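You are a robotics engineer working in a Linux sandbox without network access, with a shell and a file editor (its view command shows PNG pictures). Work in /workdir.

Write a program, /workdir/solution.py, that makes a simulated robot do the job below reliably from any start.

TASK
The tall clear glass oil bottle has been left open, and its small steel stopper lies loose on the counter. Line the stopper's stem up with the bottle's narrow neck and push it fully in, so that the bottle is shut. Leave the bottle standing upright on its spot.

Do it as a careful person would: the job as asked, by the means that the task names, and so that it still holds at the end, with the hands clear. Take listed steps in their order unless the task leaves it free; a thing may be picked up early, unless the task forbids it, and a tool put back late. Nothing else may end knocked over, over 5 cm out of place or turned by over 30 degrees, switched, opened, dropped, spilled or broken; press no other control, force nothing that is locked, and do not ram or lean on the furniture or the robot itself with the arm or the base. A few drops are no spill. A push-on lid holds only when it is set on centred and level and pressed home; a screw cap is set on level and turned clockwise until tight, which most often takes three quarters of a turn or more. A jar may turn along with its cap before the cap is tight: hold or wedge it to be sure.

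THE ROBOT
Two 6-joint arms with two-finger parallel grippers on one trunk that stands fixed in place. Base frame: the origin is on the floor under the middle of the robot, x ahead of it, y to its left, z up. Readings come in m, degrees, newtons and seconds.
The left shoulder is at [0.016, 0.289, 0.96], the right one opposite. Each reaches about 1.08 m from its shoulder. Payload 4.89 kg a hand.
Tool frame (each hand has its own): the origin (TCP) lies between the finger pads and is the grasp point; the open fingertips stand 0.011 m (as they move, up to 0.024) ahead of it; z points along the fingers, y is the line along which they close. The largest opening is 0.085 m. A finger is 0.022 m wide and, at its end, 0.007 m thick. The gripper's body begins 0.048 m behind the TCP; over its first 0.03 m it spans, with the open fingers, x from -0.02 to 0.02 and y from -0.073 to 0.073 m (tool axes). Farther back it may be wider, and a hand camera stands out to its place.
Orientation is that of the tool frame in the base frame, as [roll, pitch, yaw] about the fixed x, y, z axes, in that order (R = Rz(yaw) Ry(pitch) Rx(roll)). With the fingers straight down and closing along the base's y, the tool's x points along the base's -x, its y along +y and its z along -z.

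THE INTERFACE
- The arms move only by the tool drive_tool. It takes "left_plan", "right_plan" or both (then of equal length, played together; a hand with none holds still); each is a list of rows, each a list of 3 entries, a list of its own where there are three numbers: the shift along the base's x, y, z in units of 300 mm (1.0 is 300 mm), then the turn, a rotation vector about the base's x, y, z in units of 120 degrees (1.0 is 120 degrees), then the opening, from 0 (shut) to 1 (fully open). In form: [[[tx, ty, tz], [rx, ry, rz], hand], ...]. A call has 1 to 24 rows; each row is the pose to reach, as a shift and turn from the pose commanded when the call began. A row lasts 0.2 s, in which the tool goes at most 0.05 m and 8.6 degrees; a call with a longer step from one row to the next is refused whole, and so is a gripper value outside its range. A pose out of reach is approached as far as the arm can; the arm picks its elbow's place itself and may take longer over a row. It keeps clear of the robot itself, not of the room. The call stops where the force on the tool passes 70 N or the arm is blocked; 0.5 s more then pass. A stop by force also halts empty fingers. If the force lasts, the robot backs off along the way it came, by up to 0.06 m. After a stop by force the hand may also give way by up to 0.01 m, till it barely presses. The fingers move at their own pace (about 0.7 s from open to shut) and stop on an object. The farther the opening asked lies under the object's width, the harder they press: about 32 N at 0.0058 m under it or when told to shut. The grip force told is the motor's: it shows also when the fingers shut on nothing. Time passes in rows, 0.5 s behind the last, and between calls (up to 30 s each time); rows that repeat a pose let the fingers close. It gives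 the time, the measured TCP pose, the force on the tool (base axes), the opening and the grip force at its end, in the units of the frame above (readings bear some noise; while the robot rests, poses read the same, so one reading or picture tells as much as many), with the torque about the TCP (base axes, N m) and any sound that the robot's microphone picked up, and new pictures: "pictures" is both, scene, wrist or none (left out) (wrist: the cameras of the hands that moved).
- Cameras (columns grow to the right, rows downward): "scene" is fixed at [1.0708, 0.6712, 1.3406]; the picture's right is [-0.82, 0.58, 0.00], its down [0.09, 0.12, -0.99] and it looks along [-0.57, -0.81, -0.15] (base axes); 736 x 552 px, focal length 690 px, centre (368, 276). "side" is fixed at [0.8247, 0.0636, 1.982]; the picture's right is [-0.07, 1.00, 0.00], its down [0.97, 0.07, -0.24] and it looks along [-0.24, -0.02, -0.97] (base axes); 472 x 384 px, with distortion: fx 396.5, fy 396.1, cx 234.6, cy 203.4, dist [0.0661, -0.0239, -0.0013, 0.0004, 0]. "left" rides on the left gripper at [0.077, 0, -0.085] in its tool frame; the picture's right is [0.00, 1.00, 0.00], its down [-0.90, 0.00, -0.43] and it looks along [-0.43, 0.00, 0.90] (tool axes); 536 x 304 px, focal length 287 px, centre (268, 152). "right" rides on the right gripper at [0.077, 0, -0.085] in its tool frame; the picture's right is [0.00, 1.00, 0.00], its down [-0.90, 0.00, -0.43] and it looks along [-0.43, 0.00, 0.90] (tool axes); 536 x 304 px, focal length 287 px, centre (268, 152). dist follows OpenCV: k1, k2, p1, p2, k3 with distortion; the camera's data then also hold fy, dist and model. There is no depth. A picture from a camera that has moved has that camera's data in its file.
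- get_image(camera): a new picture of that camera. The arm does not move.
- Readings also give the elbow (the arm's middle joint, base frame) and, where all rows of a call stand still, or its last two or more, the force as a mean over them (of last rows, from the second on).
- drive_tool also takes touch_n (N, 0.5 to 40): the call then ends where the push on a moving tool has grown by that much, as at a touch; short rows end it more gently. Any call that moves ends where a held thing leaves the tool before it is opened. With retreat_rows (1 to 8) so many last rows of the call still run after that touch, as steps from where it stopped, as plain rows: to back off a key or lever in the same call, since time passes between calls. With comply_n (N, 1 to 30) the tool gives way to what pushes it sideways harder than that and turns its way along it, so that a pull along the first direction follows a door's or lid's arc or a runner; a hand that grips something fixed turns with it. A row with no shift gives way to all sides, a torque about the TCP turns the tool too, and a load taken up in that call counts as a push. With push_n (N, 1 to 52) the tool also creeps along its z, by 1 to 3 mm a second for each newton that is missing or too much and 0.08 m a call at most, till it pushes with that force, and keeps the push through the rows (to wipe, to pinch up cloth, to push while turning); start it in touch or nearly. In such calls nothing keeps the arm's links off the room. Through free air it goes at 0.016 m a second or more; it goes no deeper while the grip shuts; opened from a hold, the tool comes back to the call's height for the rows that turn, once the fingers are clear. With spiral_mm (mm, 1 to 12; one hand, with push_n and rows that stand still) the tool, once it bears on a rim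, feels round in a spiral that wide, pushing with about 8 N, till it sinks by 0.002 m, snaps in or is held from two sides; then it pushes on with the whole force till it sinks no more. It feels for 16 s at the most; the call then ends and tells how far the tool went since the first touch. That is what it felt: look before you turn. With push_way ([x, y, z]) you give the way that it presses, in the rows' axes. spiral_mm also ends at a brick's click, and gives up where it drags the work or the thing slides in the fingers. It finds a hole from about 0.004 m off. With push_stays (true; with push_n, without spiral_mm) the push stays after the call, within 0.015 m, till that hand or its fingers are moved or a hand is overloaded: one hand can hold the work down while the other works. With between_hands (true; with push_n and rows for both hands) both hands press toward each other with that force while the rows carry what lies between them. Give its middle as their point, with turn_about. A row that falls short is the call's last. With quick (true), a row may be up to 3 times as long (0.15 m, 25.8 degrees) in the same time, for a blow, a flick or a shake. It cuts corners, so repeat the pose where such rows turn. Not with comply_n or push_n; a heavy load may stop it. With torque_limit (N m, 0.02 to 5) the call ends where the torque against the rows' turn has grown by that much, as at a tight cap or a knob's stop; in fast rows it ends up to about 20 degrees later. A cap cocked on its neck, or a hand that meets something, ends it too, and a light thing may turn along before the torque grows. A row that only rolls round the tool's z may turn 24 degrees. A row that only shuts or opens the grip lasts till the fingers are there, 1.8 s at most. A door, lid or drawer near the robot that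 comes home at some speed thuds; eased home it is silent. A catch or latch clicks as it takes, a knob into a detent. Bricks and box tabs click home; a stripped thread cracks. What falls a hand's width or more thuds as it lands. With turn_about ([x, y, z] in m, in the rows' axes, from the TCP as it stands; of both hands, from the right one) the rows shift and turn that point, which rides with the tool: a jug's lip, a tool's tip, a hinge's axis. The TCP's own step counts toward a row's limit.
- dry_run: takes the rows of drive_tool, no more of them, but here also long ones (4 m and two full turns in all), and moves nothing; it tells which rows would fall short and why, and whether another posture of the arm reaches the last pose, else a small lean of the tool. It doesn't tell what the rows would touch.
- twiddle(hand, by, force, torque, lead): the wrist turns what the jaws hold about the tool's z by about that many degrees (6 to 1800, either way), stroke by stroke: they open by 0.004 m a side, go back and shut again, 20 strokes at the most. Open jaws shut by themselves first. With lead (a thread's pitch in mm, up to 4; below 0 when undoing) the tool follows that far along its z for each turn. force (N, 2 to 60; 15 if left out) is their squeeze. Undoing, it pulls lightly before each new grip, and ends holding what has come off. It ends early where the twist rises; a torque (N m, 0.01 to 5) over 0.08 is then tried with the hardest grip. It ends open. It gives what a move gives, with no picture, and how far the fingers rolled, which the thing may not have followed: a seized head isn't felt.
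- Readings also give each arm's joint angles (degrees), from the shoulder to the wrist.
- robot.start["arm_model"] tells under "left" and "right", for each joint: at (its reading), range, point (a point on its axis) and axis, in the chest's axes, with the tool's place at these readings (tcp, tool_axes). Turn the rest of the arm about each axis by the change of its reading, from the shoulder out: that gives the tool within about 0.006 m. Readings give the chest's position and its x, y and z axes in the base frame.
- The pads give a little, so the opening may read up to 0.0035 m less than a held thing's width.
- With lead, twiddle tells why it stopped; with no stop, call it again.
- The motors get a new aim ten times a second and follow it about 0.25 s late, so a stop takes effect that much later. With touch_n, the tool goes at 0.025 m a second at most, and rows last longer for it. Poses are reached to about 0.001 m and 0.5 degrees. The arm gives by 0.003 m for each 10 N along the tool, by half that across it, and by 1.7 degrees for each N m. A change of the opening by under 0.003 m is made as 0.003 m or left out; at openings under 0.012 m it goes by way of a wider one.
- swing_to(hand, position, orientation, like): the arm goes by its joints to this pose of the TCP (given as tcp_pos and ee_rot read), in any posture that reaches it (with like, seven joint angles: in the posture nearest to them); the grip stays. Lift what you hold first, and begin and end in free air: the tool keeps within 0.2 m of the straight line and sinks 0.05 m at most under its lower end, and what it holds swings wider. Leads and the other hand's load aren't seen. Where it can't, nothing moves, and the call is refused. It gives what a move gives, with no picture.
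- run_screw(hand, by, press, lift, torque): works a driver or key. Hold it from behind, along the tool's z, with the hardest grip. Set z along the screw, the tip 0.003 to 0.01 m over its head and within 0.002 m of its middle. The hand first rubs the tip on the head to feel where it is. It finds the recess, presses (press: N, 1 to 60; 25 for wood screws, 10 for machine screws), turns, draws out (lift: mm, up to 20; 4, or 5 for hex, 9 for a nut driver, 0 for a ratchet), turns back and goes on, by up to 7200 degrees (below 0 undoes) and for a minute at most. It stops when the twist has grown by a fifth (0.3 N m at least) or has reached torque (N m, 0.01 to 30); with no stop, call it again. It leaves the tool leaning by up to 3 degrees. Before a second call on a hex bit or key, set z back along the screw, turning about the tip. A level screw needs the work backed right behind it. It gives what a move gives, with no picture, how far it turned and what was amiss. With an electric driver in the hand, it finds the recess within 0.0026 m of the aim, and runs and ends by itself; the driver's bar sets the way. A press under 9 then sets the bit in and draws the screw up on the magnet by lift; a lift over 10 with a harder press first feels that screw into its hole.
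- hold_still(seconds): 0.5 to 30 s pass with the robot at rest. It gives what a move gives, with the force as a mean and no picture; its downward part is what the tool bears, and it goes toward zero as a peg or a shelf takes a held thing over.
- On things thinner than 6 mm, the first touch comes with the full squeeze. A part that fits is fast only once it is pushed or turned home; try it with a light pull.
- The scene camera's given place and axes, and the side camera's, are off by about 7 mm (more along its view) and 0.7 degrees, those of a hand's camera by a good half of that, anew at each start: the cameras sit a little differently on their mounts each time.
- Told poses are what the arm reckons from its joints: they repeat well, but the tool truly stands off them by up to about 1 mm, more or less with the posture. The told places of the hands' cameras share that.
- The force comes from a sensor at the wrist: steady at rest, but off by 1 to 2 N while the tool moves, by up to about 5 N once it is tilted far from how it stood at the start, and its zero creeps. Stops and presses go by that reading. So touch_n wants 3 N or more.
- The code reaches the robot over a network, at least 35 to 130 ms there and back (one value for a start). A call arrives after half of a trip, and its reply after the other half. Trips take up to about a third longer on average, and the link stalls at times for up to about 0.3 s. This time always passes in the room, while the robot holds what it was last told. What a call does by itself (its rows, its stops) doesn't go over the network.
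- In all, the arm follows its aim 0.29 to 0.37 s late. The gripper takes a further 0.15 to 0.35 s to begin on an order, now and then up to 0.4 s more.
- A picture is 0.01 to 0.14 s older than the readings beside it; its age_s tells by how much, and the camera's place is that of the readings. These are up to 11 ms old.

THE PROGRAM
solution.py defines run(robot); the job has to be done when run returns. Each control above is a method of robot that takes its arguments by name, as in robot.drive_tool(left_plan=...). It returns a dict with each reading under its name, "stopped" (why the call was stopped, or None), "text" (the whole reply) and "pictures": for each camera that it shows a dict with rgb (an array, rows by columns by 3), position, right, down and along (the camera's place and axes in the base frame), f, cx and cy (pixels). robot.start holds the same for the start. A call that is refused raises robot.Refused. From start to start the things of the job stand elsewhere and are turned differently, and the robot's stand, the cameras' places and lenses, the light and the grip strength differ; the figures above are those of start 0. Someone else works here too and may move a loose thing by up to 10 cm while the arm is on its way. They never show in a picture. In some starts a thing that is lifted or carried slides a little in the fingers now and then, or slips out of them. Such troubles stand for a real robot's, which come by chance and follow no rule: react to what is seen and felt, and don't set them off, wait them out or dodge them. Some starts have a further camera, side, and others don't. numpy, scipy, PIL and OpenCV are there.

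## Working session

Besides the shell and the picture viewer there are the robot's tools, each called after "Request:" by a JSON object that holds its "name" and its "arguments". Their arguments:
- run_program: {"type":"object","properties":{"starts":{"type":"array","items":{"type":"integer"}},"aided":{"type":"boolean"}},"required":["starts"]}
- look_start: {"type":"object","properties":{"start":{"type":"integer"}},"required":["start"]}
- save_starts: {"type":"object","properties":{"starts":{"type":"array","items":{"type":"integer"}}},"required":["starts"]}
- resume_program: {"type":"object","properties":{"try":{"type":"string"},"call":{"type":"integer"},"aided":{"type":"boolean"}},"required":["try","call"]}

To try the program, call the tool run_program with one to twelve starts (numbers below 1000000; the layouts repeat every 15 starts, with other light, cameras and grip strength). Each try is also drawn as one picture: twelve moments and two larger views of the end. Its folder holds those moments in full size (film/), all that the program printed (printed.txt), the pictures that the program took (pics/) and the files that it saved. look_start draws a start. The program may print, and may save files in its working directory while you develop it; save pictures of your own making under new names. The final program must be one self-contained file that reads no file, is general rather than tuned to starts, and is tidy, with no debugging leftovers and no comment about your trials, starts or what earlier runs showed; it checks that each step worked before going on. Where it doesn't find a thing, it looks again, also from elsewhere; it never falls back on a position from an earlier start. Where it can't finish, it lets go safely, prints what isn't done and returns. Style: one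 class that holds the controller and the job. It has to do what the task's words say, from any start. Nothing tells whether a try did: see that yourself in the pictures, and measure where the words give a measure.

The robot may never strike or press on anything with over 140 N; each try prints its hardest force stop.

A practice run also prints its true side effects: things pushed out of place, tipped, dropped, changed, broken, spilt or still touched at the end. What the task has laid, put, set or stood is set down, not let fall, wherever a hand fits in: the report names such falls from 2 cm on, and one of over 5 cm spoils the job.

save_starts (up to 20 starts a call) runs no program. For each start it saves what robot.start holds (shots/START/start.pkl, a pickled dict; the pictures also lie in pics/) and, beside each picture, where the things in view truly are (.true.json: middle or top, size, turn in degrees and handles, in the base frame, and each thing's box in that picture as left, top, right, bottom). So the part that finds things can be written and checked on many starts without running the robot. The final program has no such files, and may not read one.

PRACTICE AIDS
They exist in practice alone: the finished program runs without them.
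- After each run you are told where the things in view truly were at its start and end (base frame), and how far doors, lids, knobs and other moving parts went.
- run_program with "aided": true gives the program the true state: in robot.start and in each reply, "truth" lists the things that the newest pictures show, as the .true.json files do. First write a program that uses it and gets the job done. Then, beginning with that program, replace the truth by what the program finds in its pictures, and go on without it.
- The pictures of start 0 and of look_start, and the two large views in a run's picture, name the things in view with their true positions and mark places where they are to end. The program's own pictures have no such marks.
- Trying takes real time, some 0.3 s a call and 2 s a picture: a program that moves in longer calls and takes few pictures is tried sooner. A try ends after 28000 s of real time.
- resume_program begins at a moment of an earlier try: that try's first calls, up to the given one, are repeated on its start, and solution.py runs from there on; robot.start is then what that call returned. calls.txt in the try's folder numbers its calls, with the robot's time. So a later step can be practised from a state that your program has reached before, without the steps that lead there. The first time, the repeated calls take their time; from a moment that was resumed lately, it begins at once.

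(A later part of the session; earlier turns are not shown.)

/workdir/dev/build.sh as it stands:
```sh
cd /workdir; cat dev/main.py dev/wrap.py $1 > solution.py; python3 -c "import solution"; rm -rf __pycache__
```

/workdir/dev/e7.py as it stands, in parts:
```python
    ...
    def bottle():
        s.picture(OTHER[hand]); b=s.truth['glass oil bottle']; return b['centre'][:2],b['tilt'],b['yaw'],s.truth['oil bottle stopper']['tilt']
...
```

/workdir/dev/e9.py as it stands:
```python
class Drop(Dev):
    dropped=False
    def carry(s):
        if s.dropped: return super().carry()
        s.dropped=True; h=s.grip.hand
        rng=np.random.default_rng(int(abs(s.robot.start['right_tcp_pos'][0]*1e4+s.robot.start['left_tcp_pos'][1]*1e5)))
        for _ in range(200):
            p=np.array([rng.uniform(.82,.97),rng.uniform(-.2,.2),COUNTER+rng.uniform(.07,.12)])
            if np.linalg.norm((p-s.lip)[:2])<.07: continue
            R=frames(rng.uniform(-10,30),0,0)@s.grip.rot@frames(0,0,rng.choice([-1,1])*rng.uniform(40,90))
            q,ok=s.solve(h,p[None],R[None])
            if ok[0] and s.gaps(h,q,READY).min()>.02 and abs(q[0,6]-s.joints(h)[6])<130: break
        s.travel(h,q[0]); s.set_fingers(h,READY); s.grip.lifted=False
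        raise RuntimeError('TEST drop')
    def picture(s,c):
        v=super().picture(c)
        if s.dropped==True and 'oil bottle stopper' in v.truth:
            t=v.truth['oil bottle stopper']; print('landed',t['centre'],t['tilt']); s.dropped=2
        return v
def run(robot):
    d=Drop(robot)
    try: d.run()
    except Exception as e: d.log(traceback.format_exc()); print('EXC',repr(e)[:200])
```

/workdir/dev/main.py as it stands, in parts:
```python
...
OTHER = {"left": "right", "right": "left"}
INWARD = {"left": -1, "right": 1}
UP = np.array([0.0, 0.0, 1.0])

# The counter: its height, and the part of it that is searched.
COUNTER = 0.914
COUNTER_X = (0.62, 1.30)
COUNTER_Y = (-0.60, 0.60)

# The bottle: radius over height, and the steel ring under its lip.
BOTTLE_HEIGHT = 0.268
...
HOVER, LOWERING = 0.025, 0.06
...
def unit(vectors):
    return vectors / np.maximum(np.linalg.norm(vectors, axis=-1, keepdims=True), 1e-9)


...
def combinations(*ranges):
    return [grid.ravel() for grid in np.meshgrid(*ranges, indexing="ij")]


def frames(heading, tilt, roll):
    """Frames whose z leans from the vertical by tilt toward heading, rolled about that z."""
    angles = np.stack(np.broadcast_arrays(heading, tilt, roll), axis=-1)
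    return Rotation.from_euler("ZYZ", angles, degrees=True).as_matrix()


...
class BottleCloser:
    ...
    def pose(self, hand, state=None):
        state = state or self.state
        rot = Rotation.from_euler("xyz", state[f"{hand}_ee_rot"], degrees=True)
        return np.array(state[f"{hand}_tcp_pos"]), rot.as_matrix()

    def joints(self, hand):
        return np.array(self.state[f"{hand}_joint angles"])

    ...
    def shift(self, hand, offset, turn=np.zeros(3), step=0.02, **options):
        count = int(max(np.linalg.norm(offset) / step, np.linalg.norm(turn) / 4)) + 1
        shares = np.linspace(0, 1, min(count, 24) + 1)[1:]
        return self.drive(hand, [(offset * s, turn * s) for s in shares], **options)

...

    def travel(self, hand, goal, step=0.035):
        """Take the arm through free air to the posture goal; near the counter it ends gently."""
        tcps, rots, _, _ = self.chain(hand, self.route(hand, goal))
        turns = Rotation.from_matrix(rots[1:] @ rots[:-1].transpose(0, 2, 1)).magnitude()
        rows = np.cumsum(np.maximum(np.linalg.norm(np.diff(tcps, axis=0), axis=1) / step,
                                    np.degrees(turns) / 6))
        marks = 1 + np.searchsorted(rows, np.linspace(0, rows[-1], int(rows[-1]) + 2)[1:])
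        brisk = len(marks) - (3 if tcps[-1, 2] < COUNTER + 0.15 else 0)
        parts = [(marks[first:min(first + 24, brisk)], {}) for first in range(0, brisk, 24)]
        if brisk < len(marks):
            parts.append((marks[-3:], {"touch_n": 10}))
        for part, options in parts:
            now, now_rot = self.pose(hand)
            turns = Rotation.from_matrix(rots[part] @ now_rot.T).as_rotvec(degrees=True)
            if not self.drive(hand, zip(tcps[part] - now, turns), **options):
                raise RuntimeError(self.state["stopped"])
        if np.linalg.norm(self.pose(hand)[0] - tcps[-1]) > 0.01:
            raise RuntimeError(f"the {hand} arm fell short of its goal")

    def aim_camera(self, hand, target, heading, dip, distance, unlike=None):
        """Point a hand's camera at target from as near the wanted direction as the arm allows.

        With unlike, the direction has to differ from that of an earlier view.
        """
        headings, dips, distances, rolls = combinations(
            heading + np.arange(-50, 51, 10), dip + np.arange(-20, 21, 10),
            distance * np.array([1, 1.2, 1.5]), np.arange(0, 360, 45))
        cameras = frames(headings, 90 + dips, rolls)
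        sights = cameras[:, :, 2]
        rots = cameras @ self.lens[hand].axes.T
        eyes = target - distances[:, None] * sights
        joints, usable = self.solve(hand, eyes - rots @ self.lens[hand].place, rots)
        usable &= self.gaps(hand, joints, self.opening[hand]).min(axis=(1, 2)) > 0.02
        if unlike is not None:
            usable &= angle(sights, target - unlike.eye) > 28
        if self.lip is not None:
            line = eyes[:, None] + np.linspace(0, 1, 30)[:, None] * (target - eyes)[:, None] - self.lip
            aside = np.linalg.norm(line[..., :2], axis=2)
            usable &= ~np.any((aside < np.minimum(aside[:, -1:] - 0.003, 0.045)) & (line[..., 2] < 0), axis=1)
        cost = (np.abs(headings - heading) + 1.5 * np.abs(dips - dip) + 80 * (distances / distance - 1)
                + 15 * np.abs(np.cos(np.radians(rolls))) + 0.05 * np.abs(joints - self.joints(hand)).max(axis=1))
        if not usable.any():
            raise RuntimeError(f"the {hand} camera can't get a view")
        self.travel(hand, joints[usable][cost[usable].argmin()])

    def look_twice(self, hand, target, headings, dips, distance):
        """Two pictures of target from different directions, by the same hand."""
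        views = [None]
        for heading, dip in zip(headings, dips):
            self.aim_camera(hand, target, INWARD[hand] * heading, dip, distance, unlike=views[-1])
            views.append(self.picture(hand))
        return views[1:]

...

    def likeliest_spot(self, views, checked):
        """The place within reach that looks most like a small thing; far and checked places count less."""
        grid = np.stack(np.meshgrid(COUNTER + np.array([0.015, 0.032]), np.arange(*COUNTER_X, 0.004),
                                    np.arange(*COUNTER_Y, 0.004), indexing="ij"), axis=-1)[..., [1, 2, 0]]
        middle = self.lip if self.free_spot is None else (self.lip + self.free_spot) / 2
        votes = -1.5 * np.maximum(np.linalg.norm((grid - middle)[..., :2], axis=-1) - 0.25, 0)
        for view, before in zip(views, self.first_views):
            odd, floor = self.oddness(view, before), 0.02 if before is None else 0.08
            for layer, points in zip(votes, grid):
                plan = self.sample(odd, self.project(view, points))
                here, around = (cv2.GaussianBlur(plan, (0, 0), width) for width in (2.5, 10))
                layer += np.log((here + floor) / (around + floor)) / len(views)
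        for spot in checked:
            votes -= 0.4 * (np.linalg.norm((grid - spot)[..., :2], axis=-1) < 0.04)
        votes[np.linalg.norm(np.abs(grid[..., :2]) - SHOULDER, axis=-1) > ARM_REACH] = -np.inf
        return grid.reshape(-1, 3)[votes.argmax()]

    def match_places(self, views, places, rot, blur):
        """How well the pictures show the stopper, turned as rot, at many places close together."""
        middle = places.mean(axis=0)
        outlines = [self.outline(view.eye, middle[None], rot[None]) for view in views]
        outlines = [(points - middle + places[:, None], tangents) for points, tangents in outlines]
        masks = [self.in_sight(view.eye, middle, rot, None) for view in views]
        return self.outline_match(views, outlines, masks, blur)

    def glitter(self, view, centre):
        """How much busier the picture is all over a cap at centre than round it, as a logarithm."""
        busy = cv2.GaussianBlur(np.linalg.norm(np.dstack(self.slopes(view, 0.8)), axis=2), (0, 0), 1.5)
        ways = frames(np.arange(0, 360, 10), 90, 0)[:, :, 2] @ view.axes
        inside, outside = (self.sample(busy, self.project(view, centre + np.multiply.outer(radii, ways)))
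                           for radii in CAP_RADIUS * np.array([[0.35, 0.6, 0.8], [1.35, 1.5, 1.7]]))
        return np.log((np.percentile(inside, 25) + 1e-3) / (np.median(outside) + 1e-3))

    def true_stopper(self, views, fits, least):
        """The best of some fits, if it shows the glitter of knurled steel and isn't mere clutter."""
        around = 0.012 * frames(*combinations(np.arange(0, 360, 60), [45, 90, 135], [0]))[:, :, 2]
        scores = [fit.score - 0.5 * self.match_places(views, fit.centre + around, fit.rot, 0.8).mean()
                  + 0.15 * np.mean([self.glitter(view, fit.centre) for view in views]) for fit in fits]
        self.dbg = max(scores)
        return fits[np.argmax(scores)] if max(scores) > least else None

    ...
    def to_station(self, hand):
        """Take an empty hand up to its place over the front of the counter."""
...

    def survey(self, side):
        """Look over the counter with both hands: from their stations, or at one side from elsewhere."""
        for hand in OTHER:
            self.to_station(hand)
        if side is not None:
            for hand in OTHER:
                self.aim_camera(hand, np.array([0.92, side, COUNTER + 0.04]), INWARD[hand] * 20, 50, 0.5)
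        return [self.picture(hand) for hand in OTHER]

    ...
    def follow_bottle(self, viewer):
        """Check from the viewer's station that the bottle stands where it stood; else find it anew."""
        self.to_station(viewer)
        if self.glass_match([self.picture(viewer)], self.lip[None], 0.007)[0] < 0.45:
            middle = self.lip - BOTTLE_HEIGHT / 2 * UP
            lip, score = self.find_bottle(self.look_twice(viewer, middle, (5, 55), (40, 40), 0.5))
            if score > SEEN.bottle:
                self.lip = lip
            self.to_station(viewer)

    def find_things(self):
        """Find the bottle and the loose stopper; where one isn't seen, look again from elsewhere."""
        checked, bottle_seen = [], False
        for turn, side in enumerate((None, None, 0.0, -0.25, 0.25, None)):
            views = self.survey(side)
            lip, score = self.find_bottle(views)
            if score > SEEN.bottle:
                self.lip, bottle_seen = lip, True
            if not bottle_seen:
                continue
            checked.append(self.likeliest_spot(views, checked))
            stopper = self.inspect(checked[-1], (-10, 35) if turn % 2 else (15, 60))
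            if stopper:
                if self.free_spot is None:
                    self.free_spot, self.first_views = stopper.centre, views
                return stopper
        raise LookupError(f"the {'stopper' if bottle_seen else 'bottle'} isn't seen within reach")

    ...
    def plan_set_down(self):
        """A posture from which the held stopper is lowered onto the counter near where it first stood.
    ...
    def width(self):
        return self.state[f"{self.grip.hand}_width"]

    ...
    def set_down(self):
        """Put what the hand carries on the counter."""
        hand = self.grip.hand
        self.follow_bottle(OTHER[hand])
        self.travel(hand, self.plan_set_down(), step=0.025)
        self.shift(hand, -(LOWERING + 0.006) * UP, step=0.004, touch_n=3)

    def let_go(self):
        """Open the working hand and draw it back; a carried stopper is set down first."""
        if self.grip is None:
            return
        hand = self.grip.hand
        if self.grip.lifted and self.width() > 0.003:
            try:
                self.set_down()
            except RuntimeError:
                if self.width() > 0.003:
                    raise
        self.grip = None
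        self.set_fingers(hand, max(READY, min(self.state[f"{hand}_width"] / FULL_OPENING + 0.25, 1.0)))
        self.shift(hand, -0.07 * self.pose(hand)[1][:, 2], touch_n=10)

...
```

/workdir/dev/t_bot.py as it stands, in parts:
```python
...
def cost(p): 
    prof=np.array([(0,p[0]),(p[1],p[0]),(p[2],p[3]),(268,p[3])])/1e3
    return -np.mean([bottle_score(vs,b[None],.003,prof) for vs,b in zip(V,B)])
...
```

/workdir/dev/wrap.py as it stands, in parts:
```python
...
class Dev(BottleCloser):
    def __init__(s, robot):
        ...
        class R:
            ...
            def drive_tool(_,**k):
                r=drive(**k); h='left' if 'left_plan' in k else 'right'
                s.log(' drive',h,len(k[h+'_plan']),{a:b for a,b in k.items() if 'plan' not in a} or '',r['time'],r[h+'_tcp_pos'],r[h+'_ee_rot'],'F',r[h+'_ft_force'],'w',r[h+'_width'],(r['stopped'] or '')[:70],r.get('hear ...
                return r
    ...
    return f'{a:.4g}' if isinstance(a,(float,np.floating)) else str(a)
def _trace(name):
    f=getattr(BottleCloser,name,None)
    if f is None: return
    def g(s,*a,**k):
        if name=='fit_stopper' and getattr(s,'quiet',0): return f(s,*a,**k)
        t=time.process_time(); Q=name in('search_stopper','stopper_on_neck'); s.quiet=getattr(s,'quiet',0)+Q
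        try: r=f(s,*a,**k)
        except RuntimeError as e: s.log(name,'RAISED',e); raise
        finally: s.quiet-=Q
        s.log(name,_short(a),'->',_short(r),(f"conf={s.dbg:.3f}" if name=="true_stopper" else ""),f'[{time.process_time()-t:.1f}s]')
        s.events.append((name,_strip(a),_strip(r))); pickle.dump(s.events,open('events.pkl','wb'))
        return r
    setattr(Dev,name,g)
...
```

View /workdir/dev/z.png

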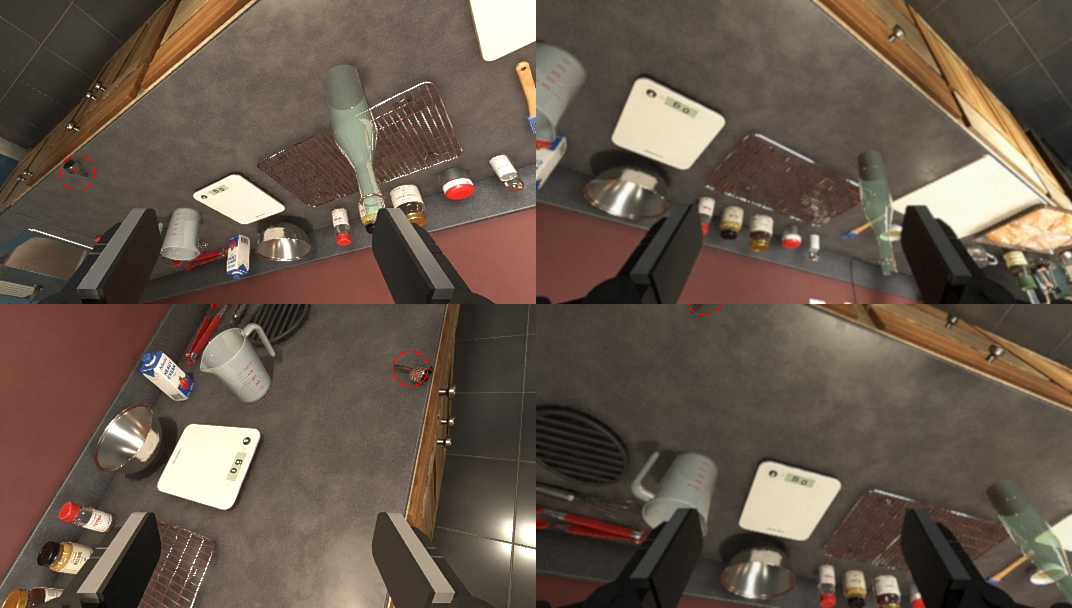

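```bash
cd /workdir; cp dev/main.py dev/main_v3.py; python3 - <<'EOF'
import re
s=open('dev/main.py').read()
def rep(a,b):
    global s
    assert s.count(a)==1,(a,s.count(a))
    s=s.replace(a,b)
rep('''    def travel(self, hand, goal, step=0.035):
        """Take the arm through free air to the posture goal; near the counter it ends gently."""''',
'''    def travel(self, hand, goal, step=0.035, slack=0.01):
        """Take the arm through free air to within slack of the posture goal; near the counter it ends gently."""''')
rep("- tcps[-1]) > 0.01:","- tcps[-1]) > slack:")
rep("self.travel(hand, joints[usable][cost[usable].argmin()])","self.travel(hand, joints[usable][cost[usable].argmin()], slack=0.2 * distance)")
rep('''    def likeliest_spot(self, views, checked):
        """The place within reach that looks most like a small thing; far and checked places count less."""''',
'''    def likeliest_spot(self, views, middle, checked):
        """The place in reach that looks most like a small thing.

        Places far from middle count less, and so do those already checked.
        """''')
rep('''        middle = self.lip if self.free_spot is None else (self.lip + self.free_spot) / 2
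''','')
rep('''    def survey(self, side):
        """Look over the counter with both hands: from their stations, or at one side from elsewhere."""
        for hand in OTHER:
            self.to_station(hand)
        if side is not None:
            for hand in OTHER:
                self.aim_camera(hand, np.array([0.92, side, COUNTER + 0.04]), INWARD[hand] * 20, 50, 0.5)
''','''    def survey(self, part):
        """Look over the counter with both hands: from their stations, or at one part from elsewhere."""
        for hand in OTHER:
            self.to_station(hand)
        if part is not None:
            for hand in ("right", "left") if part[1] < 0 else ("left", "right"):
                self.aim_camera(hand, part, INWARD[hand] * 20, 50, 0.5)
''')
rep('''        for turn, side in enumerate((None, None, 0.0, -0.25, 0.25, None)):
            views = self.survey(side)
''','''        for turn, part in enumerate((None, None, *COUNTER_PARTS, None)):
            views = self.survey(part)
''')
rep('''            checked.append(self.likeliest_spot(views, checked))
''','''            if part is None:
                part = self.lip if self.free_spot is None else (self.lip + self.free_spot) / 2
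            checked.append(self.likeliest_spot(views, part, checked))
''')
rep('''COUNTER_Y = (-0.60, 0.60)
''','''COUNTER_Y = (-0.60, 0.60)
COUNTER_PARTS = np.array([[0.87, y, COUNTER + 0.02] for y in (0, -0.3, 0.3)])
''')
rep('''# The counter: its height, and the part of it that is searched.''','''# The counter: its height, the stretch of it that is searched, and the parts that get a look of their own.''')
rep('''self.look_twice(viewer, middle, (5, 55), (40, 40), 0.5)''','''self.look_twice(viewer, middle, (20, 60), (40, 40), 0.5)''')
rep('''        """Put what the hand carries on the counter."""
        hand = self.grip.hand
        self.follow_bottle(OTHER[hand])
        self.travel(hand, self.plan_set_down(), step=0.025)
        self.shift(hand, -(LOWERING + 0.006) * UP, step=0.004, touch_n=3)
''','''        """Put what the hand carries on the counter: at a planned place, else right below, off the bottle."""
        hand, way = self.grip.hand, LOWERING + 0.006
        try:
            self.follow_bottle(OTHER[hand])
            self.travel(hand, self.plan_set_down(), step=0.025)
        except (RuntimeError, self.robot.Refused) as trouble:
            print(f"The stopper doesn't get to a planned place: {trouble}.")
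            tcp, rot = self.pose(hand)
            if np.linalg.norm((tcp - self.lip)[:2]) < 0.06:
                self.shift(hand, 0.01 * UP - 0.09 * unit(rot[:, 2] * [1, 1, 0]), touch_n=5)
            way = self.pose(hand)[0][2] - COUNTER
        if self.width() > 0.003:
            self.shift(hand, -way * UP, step=0.004, touch_n=3)
''')
rep('''            try:
                self.set_down()
            except RuntimeError:
                if self.width() > 0.003:
                    raise
''','''            self.set_down()
''')
rep("        self.dbg = max(scores)\n","")
open('dev/main.py','w').write(s)
w=open('dev/wrap.py').read()
w=w.replace('''(f"conf={s.dbg:.3f}" if name=="true_stopper" else "")''','''(f"conf={_conf(s,*a):.3f}" if name=="true_stopper" else "")''')
w=w.replace('def _trace(name):','''def _conf(s,views,fits,least):
    around = 0.012 * frames(*combinations(np.arange(0, 360, 60), [45, 90, 135], [0]))[:, :, 2]
    return max(fit.score - 0.5 * s.match_places(views, fit.centre + around, fit.rot, 0.8).mean() + 0.15 * np.mean([s.glitter(view, fit.centre) for view in views]) for fit in fits)
def _trace(name):''')
w=w.replace("(r['stopped'] or '')[:70],r.get('heard',''))","(r['stopped'] or '')[:70],r.get('heard',''),*[l[-110:] for l in r['text'].split('\\n') if 'out of reach' in l])")
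open('dev/wrap.py','w').write(w)
EOF
grep -n dbg dev/main.py; sh dev/build.sh dev/e9.py
```

```text
(no output)
```

Request:
{"name": "run_program", "arguments": {"starts": [19,22,29,31,32,33,34,35], "aided": true}}

```text
start 19: the program ran to its end; ended at 222 s after 95 calls; force stops 0; side effects: none; picture: runs/025_start19/film.png
truly, at the start (base frame, m): glass oil bottle middle [0.923, 0.187, 1.048], turned -172.0 degrees
truly, at the end (base frame, m): glass oil bottle middle [0.923, 0.187, 1.048], turned -172.0 degrees; oil bottle stopper middle [0.923, 0.187, 1.197], turned 70.0 degrees
truly, parts that move: cutlery drawer slides from 0 (shut) to 420 (open) mm: 0 at the start, 0 to 0 on the way, 0 at the end; kitchen scale tare button slides from 0 (shut) to 2 (open) mm: -0 at the start, -0 to -0 on the way, -0 at the end; linen drawer slides from 0 (shut) to 420 (open) mm: 0 at the start, 0 to 0 on the way, 0 at the end
Trying again: TEST drop.
landed [0.876, -0.042, 0.922] 116
Trying again: stopped in row 5 (right hand): the held thing left the tool; the commanded pose is now the measured one.
The bottle is shut.

start 22: the program ran to its end; ended at 180 s after 73 calls; force stops 0; side effects: none; picture: runs/025_start22/film.png
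truly, at the start (base frame, m): glass oil bottle middle [0.892, 0.182, 1.048], turned -16.0 degrees
truly, at the end (base frame, m): glass oil bottle middle [0.892, 0.182, 1.048], turned -16.0 degrees; oil bottle stopper middle [0.892, 0.182, 1.197], turned -34.0 degrees
truly, parts that move: cutlery drawer slides from 0 (shut) to 420 (open) mm: 0 at the start, 0 to 0 on the way, 0 at the end; kitchen scale tare button slides from 0 (shut) to 2 (open) mm: -0 at the start, -0 to -0 on the way, -0 at the end; linen drawer slides from 0 (shut) to 420 (open) mm: 0 at the start, 0 to 0 on the way, 0 at the end
Trying again: TEST drop.
landed [0.913, -0.061, 0.922] 116
The bottle is shut.

start 29: the program ran to its end; ended at 480 s after 184 calls; force stops 0; side effects: none; picture: runs/025_start29/film.png
truly, at the start (base frame, m): glass oil bottle middle [0.891, 0.068, 1.048], turned 17.0 degrees
truly, at the end (base frame, m): glass oil bottle middle [0.891, 0.068, 1.048], turned 17.0 degrees
truly, parts that move: cutlery drawer slides from 0 (shut) to 420 (open) mm: 0 at the start, 0 to 0 on the way, 0 at the end; kitchen scale tare button slides from 0 (shut) to 2 (open) mm: -0 at the start, -0 to -0 on the way, -0 at the end; dial turns from 0 (shut) to 355 (open) degrees: 0 at the start, 0 to 0 on the way, 0 at the end
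Trying again: TEST drop.
landed [0.952, 0.043, 0.929] 90
Trying again: neither hand can reach the stopper.
Trying again: neither hand can reach the stopper.
Trying again: neither hand can reach the stopper.
Trying again: neither hand can reach the stopper.
Trying again: neither hand can reach the stopper.
Trying again: neither hand can reach the stopper.
Trying again: neither hand can reach the stopper.
Trying again: neither hand can reach the stopper.
Trying again: neither hand can reach the stopper.
Trying again: neither hand can reach the stopper.
Trying again: neither hand can reach the stopper.
Trying again: neither hand can reach the stopper.
Trying again: neither hand can reach the stopper.
Not done: the stopper isn't seen to be home in the bottle.

start 31: the program ran to its end; ended at 170 s after 70 calls; force stops 0; side effects: none; picture: runs/025_start31/film.png
truly, at the start (base frame, m): glass oil bottle middle [0.95, 0.02, 1.048], turned -42.0 degrees
truly, at the end (base frame, m): glass oil bottle middle [0.95, 0.02, 1.048], turned -42.0 degrees; oil bottle stopper middle [0.95, 0.02, 1.197], turned -36.0 degrees
truly, parts that move: cutlery drawer slides from 0 (shut) to 420 (open) mm: 0 at the start, 0 to 0 on the way, 0 at the end; kitchen scale tare button slides from 0 (shut) to 2 (open) mm: -0 at the start, -0 to -0 on the way, -0 at the end; linen drawer slides from 0 (shut) to 420 (open) mm: 0 at the start, 0 to 0 on the way, 0 at the end; pantry drawer slides from 0 (shut) to 420 (open) mm: 0 at the start, 0 to 0 on the way, 0 at the end
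Trying again: TEST drop.
landed [0.859, -0.284, 0.922] 116
The bottle is shut.

start 32: the program ran to its end; ended at 280 s after 105 calls; force stops 0; side effects: oil bottle/cap on the floor; picture: runs/025_start32/film.png
truly, at the start (base frame, m): glass oil bottle middle [0.877, 0.16, 1.048], turned 86.0 degrees
truly, at the end (base frame, m): glass oil bottle middle [0.877, 0.16, 1.048], turned 86.0 degrees
truly, parts that move: cutlery drawer slides from 0 (shut) to 420 (open) mm: 0 at the start, 0 to 0 on the way, 0 at the end; kitchen scale tare button slides from 0 (shut) to 2 (open) mm: -0 at the start, -0 to -0 on the way, -0 at the end; linen drawer slides from 0 (shut) to 420 (open) mm: 0 at the start, 0 to 0 on the way, 0 at the end; dial turns from 0 (shut) to 355 (open) degrees: 0 at the start, 0 to 0 on the way, 0 at the end; mixing drawer slides from 0 (shut) to 420 (open) mm: 0 at the start, 0 to 0 on the way, 0 at the end; pantry drawer slides from 0 (shut) to 420 (open) mm: 0 at the start, 0 to 0 on the way, 0 at the end
Trying again: TEST drop.
Giving up: the stopper isn't seen within reach.
Not done: the stopper isn't seen to be home in the bottle.

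start 33: the program ran to its end; ended at 242 s after 131 calls; force stops 0; side effects: none; picture: runs/025_start33/film.png
truly, at the start (base frame, m): glass oil bottle middle [0.915, 0.135, 1.048], turned 110.0 degrees
truly, at the end (base frame, m): glass oil bottle middle [0.915, 0.135, 1.048], turned 110.0 degrees; oil bottle stopper middle [0.915, 0.135, 1.197], turned -43.0 degrees
truly, parts that move: cutlery drawer slides from 0 (shut) to 420 (open) mm: 0 at the start, 0 to 0 on the way, 0 at the end; kitchen scale tare button slides from 0 (shut) to 2 (open) mm: -0 at the start, -0 to -0 on the way, -0 at the end; linen drawer slides from 0 (shut) to 420 (open) mm: 0 at the start, 0 to 0 on the way, 0 at the end; pantry drawer slides from 0 (shut) to 420 (open) mm: 0 at the start, 0 to 0 on the way, 0 at the end
Trying again: TEST drop.
landed [0.773, -0.304, 0.922] 116
The bottle is shut.

start 34: the program ran to its end; ended at 206 s after 95 calls; force stops 0; side effects: none; picture: runs/025_start34/film.png
truly, at the start (base frame, m): glass oil bottle middle [0.923, 0.187, 1.048], turned -172.0 degrees
truly, at the end (base frame, m): glass oil bottle middle [0.923, 0.187, 1.048], turned -172.0 degrees; oil bottle stopper middle [0.923, 0.187, 1.197], turned -44.0 degrees
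truly, parts that move: cutlery drawer slides from 0 (shut) to 420 (open) mm: 0 at the start, 0 to 0 on the way, 0 at the end; kitchen scale tare button slides from 0 (shut) to 2 (open) mm: -0 at the start, -0 to -0 on the way, -0 at the end; linen drawer slides from 0 (shut) to 420 (open) mm: 0 at the start, 0 to 0 on the way, 0 at the end
Trying again: TEST drop.
landed [0.863, -0.075, 0.925] 105
The bottle is shut.

start 35: the program ran to its end; ended at 259 s after 140 calls; force stops 0; side effects: none; picture: runs/025_start35/film.png
truly, at the start (base frame, m): glass oil bottle middle [0.874, 0.131, 1.048], turned 130.0 degrees
truly, at the end (base frame, m): glass oil bottle middle [0.874, 0.131, 1.048], turned 130.0 degrees; oil bottle stopper middle [0.874, 0.131, 1.197], turned -74.0 degrees
truly, parts that move: cutlery drawer slides from 0 (shut) to 420 (open) mm: 0 at the start, 0 to 0 on the way, 0 at the end; kitchen scale tare button slides from 0 (shut) to 2 (open) mm: -0 at the start, -0 to -0 on the way, -0 at the end; linen drawer slides from 0 (shut) to 420 (open) mm: 0 at the start, 0 to 0 on the way, 0 at the end; pantry drawer slides from 0 (shut) to 420 (open) mm: 0 at the start, 0 to 0 on the way, 0 at the end
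Trying again: TEST drop.
landed [0.979, -0.255, 0.936] 76
The bottle is shut.
```

```bash
cd /workdir; python3 dev/st.py 'runs/025_*'; grep -n "out of reach\|short by" runs/025_*/log.txt | cut -c1-330 | head; grep -n "search_stopper\|plan_grasp" runs/025_start29/log.txt | cut -c1-250 | head -6; grep -n -B14 "held thing" runs/025_start19/log.txt | cut -c1-250
```

```text
025_start19 S0.45 a0.55 S0.58 a0.58 SLIP SLIP x:carry S0.60 a0.64 n2.5 h0.70 P1 N0.69/15.6
025_start22 S0.49 a0.51 S0.60 a0.65 n2.8 h0.58 n2.8 h0.56 P1 N0.76/18.7
025_start29 S0.46 a0.55 S0.43 x:plan_grasp S0.45 x:plan_grasp S0.43 x:plan_grasp S0.43 x:plan_grasp S0.42 x:plan_grasp S0.41 x:plan_grasp S0.43 x:plan_grasp S0.44 x:plan_grasp S0.44 x:plan_grasp S0.42 x:plan_grasp S0.43 x:plan_grasp S0.43 x:plan_grasp S0.42 x:plan_grasp
025_start31 S0.42 a0.48 S0.64 a0.69 n2.5 h0.54 n1.7 h0.56 P1 N0.73/15.5
025_start32 S0.42 a0.53 S0.22 S0.20 S0.22 S0.17 S0.19 S0.21
025_start33 S0.37 a0.48 S0.31 S0.61 a0.59 n2.6 h0.56 P8! n2.7 h0.58 P14! n2.6 h0.54 P1 N0.61/18.2
025_start34 S0.44 a0.47 S0.62 a0.47 n2.5 h0.62 P8! n2.6 h0.62 P1 N0.77/15.9
025_start35 S0.46 a0.48 S0.54 a0.57 n2.4 h0.56 n2.4 h0.58 P8! n2.4 h0.54 P14! n2.3 h0.57 n2.3 h0.57 P6 N0.71/16.3
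17:search_stopper ((v4 v5) [ 0.852 -0.068  0.929]) -> {centre=[ 0.8512 -0.0703  0.9224] rot=z[-0.005 -0.011  1.   ] score=0.4822}  [9.1s]
18:plan_grasp ({centre=[ 0.8512 -0.0703  0.9224] rot=z[-0.005 -0.011  1.   ] score=0.4822}) -> {hand=left tcp=[ 0.8468 -0.0666  0.9376] rot=z[ 0.628 -0.527 -0.574] before=[ 18.  44.   0.  82. 178.  72. 167.] cost=2.306 skew=0.6405 seatable=True}  [1.
49:search_stopper ((v9 v10) [0.964 0.076 0.929]) -> {centre=[0.9543 0.0636 0.9267] rot=z[-0.32  -0.946 -0.05 ] score=0.4396}  [8.6s]
50:plan_grasp RAISED neither hand can reach the stopper
66:search_stopper ((v13 v14) [0.964 0.076 0.929]) -> {centre=[0.9539 0.0646 0.9285] rot=z[-0.277 -0.959 -0.062] score=0.4584}  [8.2s]
67:plan_grasp RAISED neither hand can reach the stopper
50- drive left 24  92.0 [0.6924, 0.1896, 1.2742] [-168.9, 25.4, 160.7] F [0.2, -0.8, -1.3] w 0.0852  
51- drive left 3  93.3 [0.654, 0.2077, 1.3024] [179.9, 24.6, 141.9] F [0.2, -0.8, -0.7] w 0.0852  
52- drive right 23  98.6 [0.8559, -0.079, 1.0337] [165.3, -35.3, 91.6] F [0.7, -0.9, 2.6] w 0.0553  
53- drive right 3 {'touch_n': 10} 101.3 [0.8683, -0.0628, 0.9919] [-179.9, -39.9, 70.1] F [0.2, -0.8, 1.7] w 0.0553  
54-pic 11 right [ 0.8686 -0.0551  1.1101] [ 0.083   0.2362 -0.9681] [([0.923, 0.187, 1.048], -172.0, 0), ([0.876, -0.042, 0.922], 170.0, 116)]
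55-fit_stopper ((v11) [ 0.8819 -0.0231  0.9297] z[-0.31  -0.863 -0.398] 0.003 2 10) -> {centre=[ 0.8819 -0.0218  0.9324] rot=z[-0.282 -0.853 -0.44 ] score=0.5793}  [0.2s]
56-locate_again (right {centre=[ 0.8819 -0.0231  0.9297] rot=z[-0.31  -0.863 -0.398] score=0.4878}) -> {centre=[ 0.8819 -0.0217  0.9319] rot=z[-0.282 -0.853 -0.44 ] score=0.5793}  [0.2s]
57- drive right 13 {'touch_n': 5} 104.9 [0.8793, -0.0294, 0.9401] [-179.9, -39.9, 69.7] F [-0.1, -0.8, 3.0] w 0.0553  
58- drive right 1  107.1 [0.8792, -0.0293, 0.94] [-179.9, -39.9, 69.7] F [-0.1, -0.8, 3.2] w 0.0293  
59- drive right 3  108.4 [0.8794, -0.0294, 0.9703] [-179.9, -39.9, 69.7] F [0.3, -0.5, 1.8] w 0.0293  
60-pick ({centre=[ 0.8819 -0.0231  0.9297] rot=z[-0.31  -0.863 -0.398] score=0.4878} {hand=right tcp=[ 0.8791 -0.0308  0.9403] rot=z[ 0.22   0.604 -0.766] before=[  6.  46.   0.  61. 127.  55. 122.] cost=30.55 skew=0.2141 seatable=True}) -> None  [0.
61- drive left 1  109.5 [0.6525, 0.208, 1.3026] [-179.9, 24.9, 141.6] F [-0.4, -0.5, -0.6] w 0.0852  
62-pic 12 left [0.5693 0.2726 1.3428] [ 0.6033 -0.4779 -0.6386] [([0.923, 0.187, 1.048], -172.0, 0), ([0.875, -0.042, 0.953], 168.0, 114)]
63-follow_bottle (left) -> None  [0.0s]
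64: drive right 24  111.9 [0.8912, 0.0215, 1.0284] [152.3, -35.1, 104.0] F [0.3, -1.0, 3.2] w 0.0 stopped in row 5 (right hand): the held thing left the tool; the comma 
65:carry RAISED stopped in row 5 (right hand): the held thing left the tool; the commanded pose is now the measured one
```

```bash
cd /workdir; cat dev/t_meas.py; for s in 33 34 35; do echo == $s; awk '/^carry/{f=1} f' runs/025_start$s/log.txt | grep -v "^fit_stopper\|drive [a-z]* 1 " | cut -c1-200 | grep -v "^ drive [a-z]* [0-9]*  " | awk '!/6 \{.touch_n.: 4\}/ || (n++%4==0)' | head -60; done | cut -c1-190 | head -120
```

```text
from off import *
ims=[];L=[]
for r in sys.argv[1:]:
    ev=events(r); last=[]
    for name,a,res in ev:
        if name=='fit_stopper': last.append((a,res))
        if name=='fit_neck': lip=res[0]
        if name=='measure':
            a,res=max(last[-4:],key=lambda x:x[1]['score']); st=NS(res)
            for v in vws(r,a[0]):
                P=J.outline(v.eye,st.centre[None],st.rot[None])[0][0][J.in_sight(v.eye,st.centre,st.rot,a[6])]
                ims.append(crop(v,st.centre,55,3,np.vstack([P,neckpts(v,lip)]))); L.append(f'{r[-2:]}/{v.id} {st.score:.2f}')
            print(r,v.id,[round(x[1]['score'],2) for x in last[-4:]],(st.centre+st.rot[:,2]*.0213)*1e3,v.truth['oil bottle stopper']['centre'],angle(st.rot[:,2],UP).round(),v.truth['oil bottle stopper']['tilt'])
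save('dev/z.png',mont(ims,6,330,330,L))
== 33
carry () -> None  [0.7s]
pic 17 left [0.8259 0.3192 1.1445] [ 0.4094 -0.8871  0.2131] [([0.915, 0.135, 1.048], 110.0, 0), ([0.916, 0.135, 1.239], -44.0, 0)]
pic 18 left [0.7144 0.1838 1.1549] [ 0.9468 -0.2478  0.2051] [([0.915, 0.135, 1.048], 110.0, 0), ([0.916, 0.135, 1.239], -44.0, 0)]
fit_neck ((v17 v18) [0.9151 0.1354 1.182 ]) -> ([0.917  0.1337 1.1817] 2.635)  [0.2s]
measure ((65 5)) -> None  [2.4s]
line_up ((65 5)) -> None  [2.4s]
 drive right 4 {'touch_n': 4} 136.7 [0.9094, 0.1297, 1.1979] [0.4, 74.1, 40.2] F [1.7, -4.0, 0.4] w 0.0293  
 drive right 6 {'touch_n': 4} 139.3 [0.9094, 0.1285, 1.1923] [0.5, 74.1, 40.3] F [1.6, -3.1, 1.3] w 0.0293 stopped in row 5 (right hand): the force on the tool changed by as muc 
 drive right 6 {'touch_n': 4} 149.3 [0.9099, 0.1298, 1.1921] [0.4, 74.1, 40.3] F [1.4, -3.7, 0.9] w 0.0293 stopped in row 5 (right hand): the force on the tool changed by as muc 
feel_for_neck (0.0011 8) -> False  [0.2s]
pic 19 left [0.7664 0.2141 1.1628] [ 0.8515 -0.4844  0.2008] [([0.915, 0.135, 1.048], 110.0, 0), ([0.917, 0.134, 1.239], -44.0, 0)]
pic 20 left [0.8115 0.3104 1.1452] [ 0.4836 -0.8507  0.2059] [([0.915, 0.135, 1.048], 110.0, 0), ([0.917, 0.134, 1.239], -44.0, 0)]
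fit_neck ((v19 v20) [0.917  0.1337 1.1817]) -> ([0.9157 0.1344 1.1819] 2.703)  [0.3s]
measure ((0 50)) -> None  [1.7s]
line_up ((0 50)) -> None  [1.7s]
 drive right 4 {'touch_n': 4} 166.4 [0.9099, 0.1289, 1.1996] [0.4, 74.1, 40.2] F [1.3, -3.9, 0.5] w 0.0293  
 drive right 6 {'touch_n': 4} 169.1 [0.9088, 0.1291, 1.1921] [0.5, 74.1, 40.3] F [2.1, -3.9, 1.9] w 0.0293 stopped in row 6 (right hand): the force on the tool changed by as muc 
 drive right 6 {'touch_n': 4} 179.6 [0.9082, 0.1277, 1.1922] [0.4, 74.1, 40.3] F [1.4, -3.8, 0.5] w 0.0293 stopped in row 6 (right hand): the force on the tool changed by as muc 
 drive right 6 {'touch_n': 4} 190.2 [0.91, 0.1275, 1.1921] [0.5, 74.1, 40.3] F [2.2, -3.5, 2.1] w 0.0293 stopped in row 6 (right hand): the force on the tool changed by as muc 
 drive right 6 {'touch_n': 4} 200.8 [0.9076, 0.129, 1.1916] [0.4, 74.2, 40.3] F [1.6, -3.7, 0.2] w 0.0293 stopped in row 6 (right hand): the force on the tool changed by as muc 
feel_for_neck (0.0016 14) -> False  [0.3s]
pic 21 left [0.8097 0.3091 1.1447] [ 0.4912 -0.845   0.2117] [([0.915, 0.135, 1.048], 110.0, 0), ([0.917, 0.137, 1.239], -43.0, 0)]
pic 22 left [0.7151 0.1822 1.1554] [ 0.9457 -0.2492  0.2085] [([0.915, 0.135, 1.048], 110.0, 0), ([0.917, 0.136, 1.239], -43.0, 0)]
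fit_neck ((v21 v22) [0.9157 0.1344 1.1819]) -> ([0.9154 0.1341 1.1819] 2.62)  [0.2s]
measure ((60 15)) -> None  [2.4s]
line_up ((60 15)) -> None  [2.4s]
 drive right 4 {'touch_n': 4} 213.5 [0.9068, 0.1286, 1.1991] [0.4, 74.1, 40.2] F [1.9, -3.7, 0.5] w 0.0293  
feel_for_neck (0.0022 22) -> True  [0.1s]
 drive right 12 {'touch_n': 22.0} 219.4 [0.9046, 0.1286, 1.1756] [-0.2, 73.2, 39.6] F [2.8, -3.4, 21.9] w 0.0293  snap
press () -> None  [0.0s]
 drive right 4 {'touch_n': 10} 225.9 [0.8548, 0.0858, 1.1454] [-0.3, 74.4, 40.0] F [2.0, -3.7, 0.3] w 0.0552  
pic 23 left [0.7473 0.1434 1.1523] [ 0.9747 -0.0838  0.2076] [([0.915, 0.135, 1.048], 110.0, 0), ([0.915, 0.135, 1.197], -43.0, 0)]
pic 24 left [0.7934 0.2517 1.1523] [ 0.6893 -0.6937  0.2093] [([0.915, 0.135, 1.048], 110.0, 0), ([0.915, 0.135, 1.197], -43.0, 0)]
true_stopper ((v23 v24) ({centre=[0.9154 0.1351 1.1726] rot=z[-0.051  0.002  0.999] score=0.4031} {centre=[0.9156 0.135  1.1725] rot=z[-0.042 -0.     0.999] score=0.4009} {centre=[0.9161 0.1
stopper_on_neck () -> {centre=[0.9161 0.1344 1.174 ] rot=z[ 0.071 -0.038  0.997] score=0.4136}  [3.6s]
== 34
carry () -> None  [2.2s]
pic 15 right [0.8421 0.0206 1.1578] [0.4211 0.8825 0.2094] [([0.923, 0.187, 1.048], -172.0, 0), ([0.917, 0.185, 1.24], -45.0, 2)]
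pic 16 right [0.734  0.1686 1.1838] [0.9955 0.0858 0.0406] [([0.923, 0.187, 1.048], -172.0, 0), ([0.917, 0.185, 1.24], -45.0, 2)]
fit_neck ((v15 v16) [0.9183 0.1837 1.182 ]) -> ([0.9242 0.1893 1.1819] 2.509)  [0.3s]
measure ((65 5)) -> None  [2.4s]
line_up ((65 5)) -> None  [2.4s]
 drive left 5 {'touch_n': 4} 142.2 [0.9165, 0.1981, 1.2022] [-179.6, -72.2, -45.4] F [-2.4, 0.5, 2.2] w 0.0293  
 drive left 6 {'touch_n': 4} 144.4 [0.9177, 0.1976, 1.1988] [-179.7, -72.2, -45.4] F [-2.5, -0.1, 3.3] w 0.0293 stopped in row 4 (left hand): the force on the tool changed by as much 
 drive left 6 {'touch_n': 4} 154.7 [0.9169, 0.1981, 1.1959] [-179.7, -72.1, -45.4] F [-2.0, 0.5, 3.0] w 0.0293 stopped in row 5 (left hand): the force on the tool changed by as much 
feel_for_neck (0.0011 8) -> False  [0.2s]
pic 17 right [0.7397 0.1896 1.1844] [0.9994 0.0035 0.0361] [([0.923, 0.187, 1.048], -172.0, 0), ([0.923, 0.192, 1.239], -45.0, 2)]
pic 18 right [0.8091 0.0493 1.1561] [0.6261 0.7509 0.2102] [([0.923, 0.187, 1.048], -172.0, 0), ([0.923, 0.191, 1.239], -45.0, 2)]
fit_neck ((v17 v18) [0.9242 0.1893 1.1819]) -> ([0.9247 0.189  1.1818] 2.644)  [0.3s]
measure ((0 50)) -> None  [2.3s]
line_up ((0 50)) -> None  [2.3s]
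 drive left 4 {'touch_n': 4} 172.6 [0.9153, 0.1963, 1.201] [-179.6, -72.1, -45.4] F [-2.1, 0.3, 1.8] w 0.0293  
 drive left 6 {'touch_n': 4} 175.4 [0.9149, 0.1954, 1.1882] [-179.6, -72.2, -45.4] F [-2.2, 0.6, 1.7] w 0.0293  
feel_for_neck (0.0016 14) -> True  [0.1s]
 drive left 12 {'touch_n': 22.0} 178.6 [0.9144, 0.1954, 1.1779] [-178.4, -72.7, -46.7] F [-1.7, 0.5, 3.1] w 0.0293 stopped in row 12 (left hand): the force on the tool changed by as muc snap
press () -> None  [0.0s]
 drive left 4 {'touch_n': 10} 184.7 [0.8675, 0.2424, 1.1994] [-179.6, -72.3, -45.2] F [-2.8, 0.2, 2.1] w 0.0553  
pic 19 right [0.7444 0.1712 1.1544] [0.9741 0.0898 0.2077] [([0.923, 0.187, 1.048], -172.0, 0), ([0.923, 0.187, 1.197], -44.0, 0)]
pic 20 right [0.7985 0.0608 1.1556] [0.6943 0.6891 0.2075] [([0.923, 0.187, 1.048], -172.0, 0), ([0.923, 0.187, 1.197], -44.0, 0)]
true_stopper ((v19 v20) ({centre=[0.926  0.1897 1.1761] rot=z[-0.033 -0.061  0.998] score=0.5056} {centre=[0.9258 0.1896 1.1761] rot=z[-0.026 -0.059  0.998] score=0.5065} {centre=[0.9259 0.1
stopper_on_neck () -> {centre=[0.9259 0.1897 1.1762] rot=z[-0.032 -0.06   0.998] score=0.5105}  [3.3s]
== 35
carry () -> None  [0.1s]
pic 13 left [0.7954 0.298  1.1567] [ 0.4126 -0.887   0.2076] [([0.874, 0.131, 1.048], 130.0, 0), ([0.873, 0.132, 1.239], -73.0, 2)]
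pic 14 left [0.696  0.1805 1.1554] [ 0.9458 -0.2489  0.2088] [([0.874, 0.131, 1.048], 130.0, 0), ([0.873, 0.132, 1.239], -73.0, 2)]
fit_neck ((v13 v14) [0.8716 0.1316 1.182 ]) -> ([0.874  0.1315 1.1826] 2.405)  [0.3s]
measure ((65 5)) -> None  [3.2s]
 drive right 2 {'touch_n': 6} 119.1 [0.865, 0.1224, 1.2171] [-0.7, 62.7, 49.3] F [-2.7, 2.4, 4.8] w 0.0292  
pic 15 left [0.7097 0.2102 1.156 ] [ 0.8874 -0.4104  0.21  ] [([0.874, 0.131, 1.048], 130.0, 0), ([0.875, 0.133, 1.24], -73.0, 5)]
pic 16 left [0.797  0.2983 1.158 ] [ 0.4146 -0.8868  0.2041] [([0.874, 0.131, 1.048], 130.0, 0), ([0.875, 0.133, 1.24], -73.0, 5)]
fit_neck ((v15 v16) [0.874  0.1315 1.1826]) -> ([0.8736 0.1323 1.1831] 2.358)  [0.3s]
measure ((5 65)) -> None  [2.5s]
line_up ((65 5)) -> None  [5.8s]
 drive right 4 {'touch_n': 4} 128.5 [0.8658, 0.1205, 1.1984] [-0.8, 62.6, 49.2] F [-3.0, 2.8, 4.7] w 0.0292  
 drive right 6 {'touch_n': 4} 131.1 [0.8661, 0.1214, 1.1916] [-0.7, 62.7, 49.2] F [-2.6, 2.3, 6.3] w 0.0292 stopped in row 5 (right hand): the force on the tool changed by as muc 
 drive right 6 {'touch_n': 4} 141.3 [0.8672, 0.1212, 1.1917] [-0.7, 62.7, 49.2] F [-2.7, 2.8, 5.9] w 0.0292 stopped in row 5 (right hand): the force on the tool changed by as muc 
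feel_for_neck (0.0011 8) -> False  [0.2s]
pic 17 left [0.7029 0.1961 1.1571] [ 0.9192 -0.3319  0.2116] [([0.874, 0.131, 1.048], 130.0, 0), ([0.877, 0.133, 1.24], -73.0, 5)]
pic 18 left [0.7338 0.2997 1.1504] [ 0.632  -0.7463  0.2089] [([0.874, 0.131, 1.048], 130.0, 0), ([0.877, 0.133, 1.24], -73.0, 5)]
fit_neck ((v17 v18) [0.8736 0.1323 1.1831]) -> ([0.8735 0.1312 1.1822] 2.439)  [0.2s]
measure ((0 50)) -> None  [2.2s]
line_up ((0 50)) -> None  [2.2s]
 drive right 5 {'touch_n': 4} 161.9 [0.8633, 0.122, 1.1969] [-0.8, 62.7, 49.2] F [-3.1, 3.0, 5.2] w 0.0292  
 drive right 6 {'touch_n': 4} 164.4 [0.8621, 0.1226, 1.1916] [-0.8, 62.6, 49.2] F [-3.1, 2.5, 6.0] w 0.0292 stopped in row 5 (right hand): the force on the tool changed by as muc 
 drive right 6 {'touch_n': 4} 174.1 [0.8636, 0.1206, 1.1916] [-0.7, 62.6, 49.2] F [-3.6, 2.8, 5.5] w 0.0292 stopped in row 5 (right hand): the force on the tool changed by as muc 
 drive right 6 {'touch_n': 4} 183.7 [0.861, 0.1219, 1.1917] [-0.7, 62.7, 49.2] F [-2.4, 2.8, 5.6] w 0.0292 stopped in row 4 (right hand): the force on the tool changed by as muc 
 drive right 6 {'touch_n': 4} 193.3 [0.8648, 0.1211, 1.1916] [-0.7, 62.6, 49.2] F [-2.6, 2.7, 5.6] w 0.0292 stopped in row 4 (right hand): the force on the tool changed by as muc 
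feel_for_neck (0.0016 14) -> False  [0.2s]
pic 19 left [0.8112 0.3036 1.1575] [ 0.3355 -0.9192  0.2063] [([0.874, 0.131, 1.048], 130.0, 0), ([0.873, 0.13, 1.239], -73.0, 5)]
pic 20 left [0.6638 0.1894 1.1499] [ 0.9442 -0.2535  0.2103] [([0.874, 0.131, 1.048], 130.0, 0), ([0.873, 0.13, 1.239], -73.0, 5)]
fit_neck ((v19 v20) [0.8735 0.1312 1.1822]) -> ([0.8748 0.1306 1.1824] 2.284)  [0.2s]
measure ((60 15)) -> None  [2.4s]
pic 21 left [0.7105 0.2093 1.1565] [ 0.8887 -0.4107  0.2039] [([0.874, 0.131, 1.048], 130.0, 0), ([0.876, 0.132, 1.239], -73.0, 1)]
pic 22 left [0.8122 0.3035 1.158 ] [ 0.3357 -0.9193  0.2055] [([0.874, 0.131, 1.048], 130.0, 0), ([0.876, 0.132, 1.239], -73.0, 1)]
fit_neck ((v21 v22) [0.8748 0.1306 1.1824]) -> ([0.8734 0.1318 1.1822] 2.3)  [0.2s]
measure ((15 60)) -> None  [2.5s]
line_up ((60 15)) -> None  [4.9s]
 drive right 4 {'touch_n': 4} 215.8 [0.8636, 0.12, 1.1983] [0.0, 66.3, 49.9] F [-3.2, 2.3, 5.0] w 0.0292  
 drive right 6 {'touch_n': 4} 223.5 [0.864, 0.1212, 1.1918] [0.0, 66.3, 49.9] F [-2.2, 2.6, 5.7] w 0.0292 stopped in row 5 (right hand): the force on the tool changed by as muc 
feel_for_neck (0.0022 22) -> True  [0.2s]
 drive right 12 {'touch_n': 22.0} 235.0 [0.8616, 0.1183, 1.1748] [-0.4, 65.8, 49.4] F [-2.9, 2.0, 6.5] w 0.0295 stopped in row 12 (right hand): the force on the tool changed by as mu snap
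press () -> None  [0.0s]
 drive right 4 {'touch_n': 10} 240.6 [0.8228, 0.0789, 1.1655] [-1.4, 65.3, 48.7] F [-2.7, 2.7, 4.2] w 0.0553 stopped in row 4 (right hand): the arm was blocked (forearm on somethi 
pic 23 left [0.6923 0.1504 1.1565] [ 0.9748 -0.0844  0.2062] [([0.874, 0.131, 1.048], 130.0, 0), ([0.874, 0.131, 1.197], -74.0, 0)]
pic 24 left [0.7452 0.2617 1.157 ] [ 0.6869 -0.6959  0.2096] [([0.874, 0.131, 1.048], 130.0, 0), ([0.874, 0.131, 1.197], -74.0, 0)]
true_stopper ((v23 v24) ({centre=[0.8753 0.1309 1.1767] rot=z[-0.063 -0.015  0.998] score=0.4419} {centre=[0.8742 0.1305 1.1761] rot=z[-0.041  0.027  0.999] score=0.4469} {centre=[0.8752 0.1
stopper_on_neck () -> {centre=[0.8742 0.1305 1.1761] rot=z[-0.041  0.027  0.999] score=0.4469}  [2.9s]
```

```bash
cd /workdir; grep -n "blocked" runs/02[2-5]_*/log.txt | cut -c1-250; grep -n "240.6\|235.0" runs/025_start35/calls.txt; ls runs/025_start35/film; grep -n "plan_grasp" runs/025_start35/log.txt | cut -c1-330
```

```text
runs/025_start35/log.txt:189: drive right 4 {'touch_n': 10} 240.6 [0.8228, 0.0789, 1.1655] [-1.4, 65.3, 48.7] F [-2.7, 2.7, 4.2] w 0.0553 stopped in row 4 (right hand): the arm was blocked (forearm on somethi 
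131:131 235.0 s drive_tool
134:134 240.6 s drive_tool
00_0s.png
01_20s.png
02_40s.png
03_58s.png
04_87s.png
05_108s.png
06_125s.png
07_147s.png
08_177s.png
09_208s.png
10_232s.png
11_259s.png
18:plan_grasp ({centre=[ 0.8519 -0.07    0.9214] rot=z[-0.005  0.008  1.   ] score=0.4258}) -> {hand=left tcp=[ 0.8475 -0.0663  0.9376] rot=z[ 0.628 -0.527 -0.574] before=[ 18.  44.   0.  82. 178.  72. 167.] cost=2.347 skew=0.1539 seatable=True}  [1.3s]
49:plan_grasp ({centre=[ 0.9558 -0.2558  0.9324] rot=z[0.963 0.077 0.259] score=0.45}) -> {hand=right tcp=[ 0.9557 -0.2559  0.9422] rot=z[ 0.571  0.05  -0.819] before=[  1.  42.   0.  69. 146.  88.  -3.] cost=28.46 skew=0.3957 seatable=True}  [1.5s]
```

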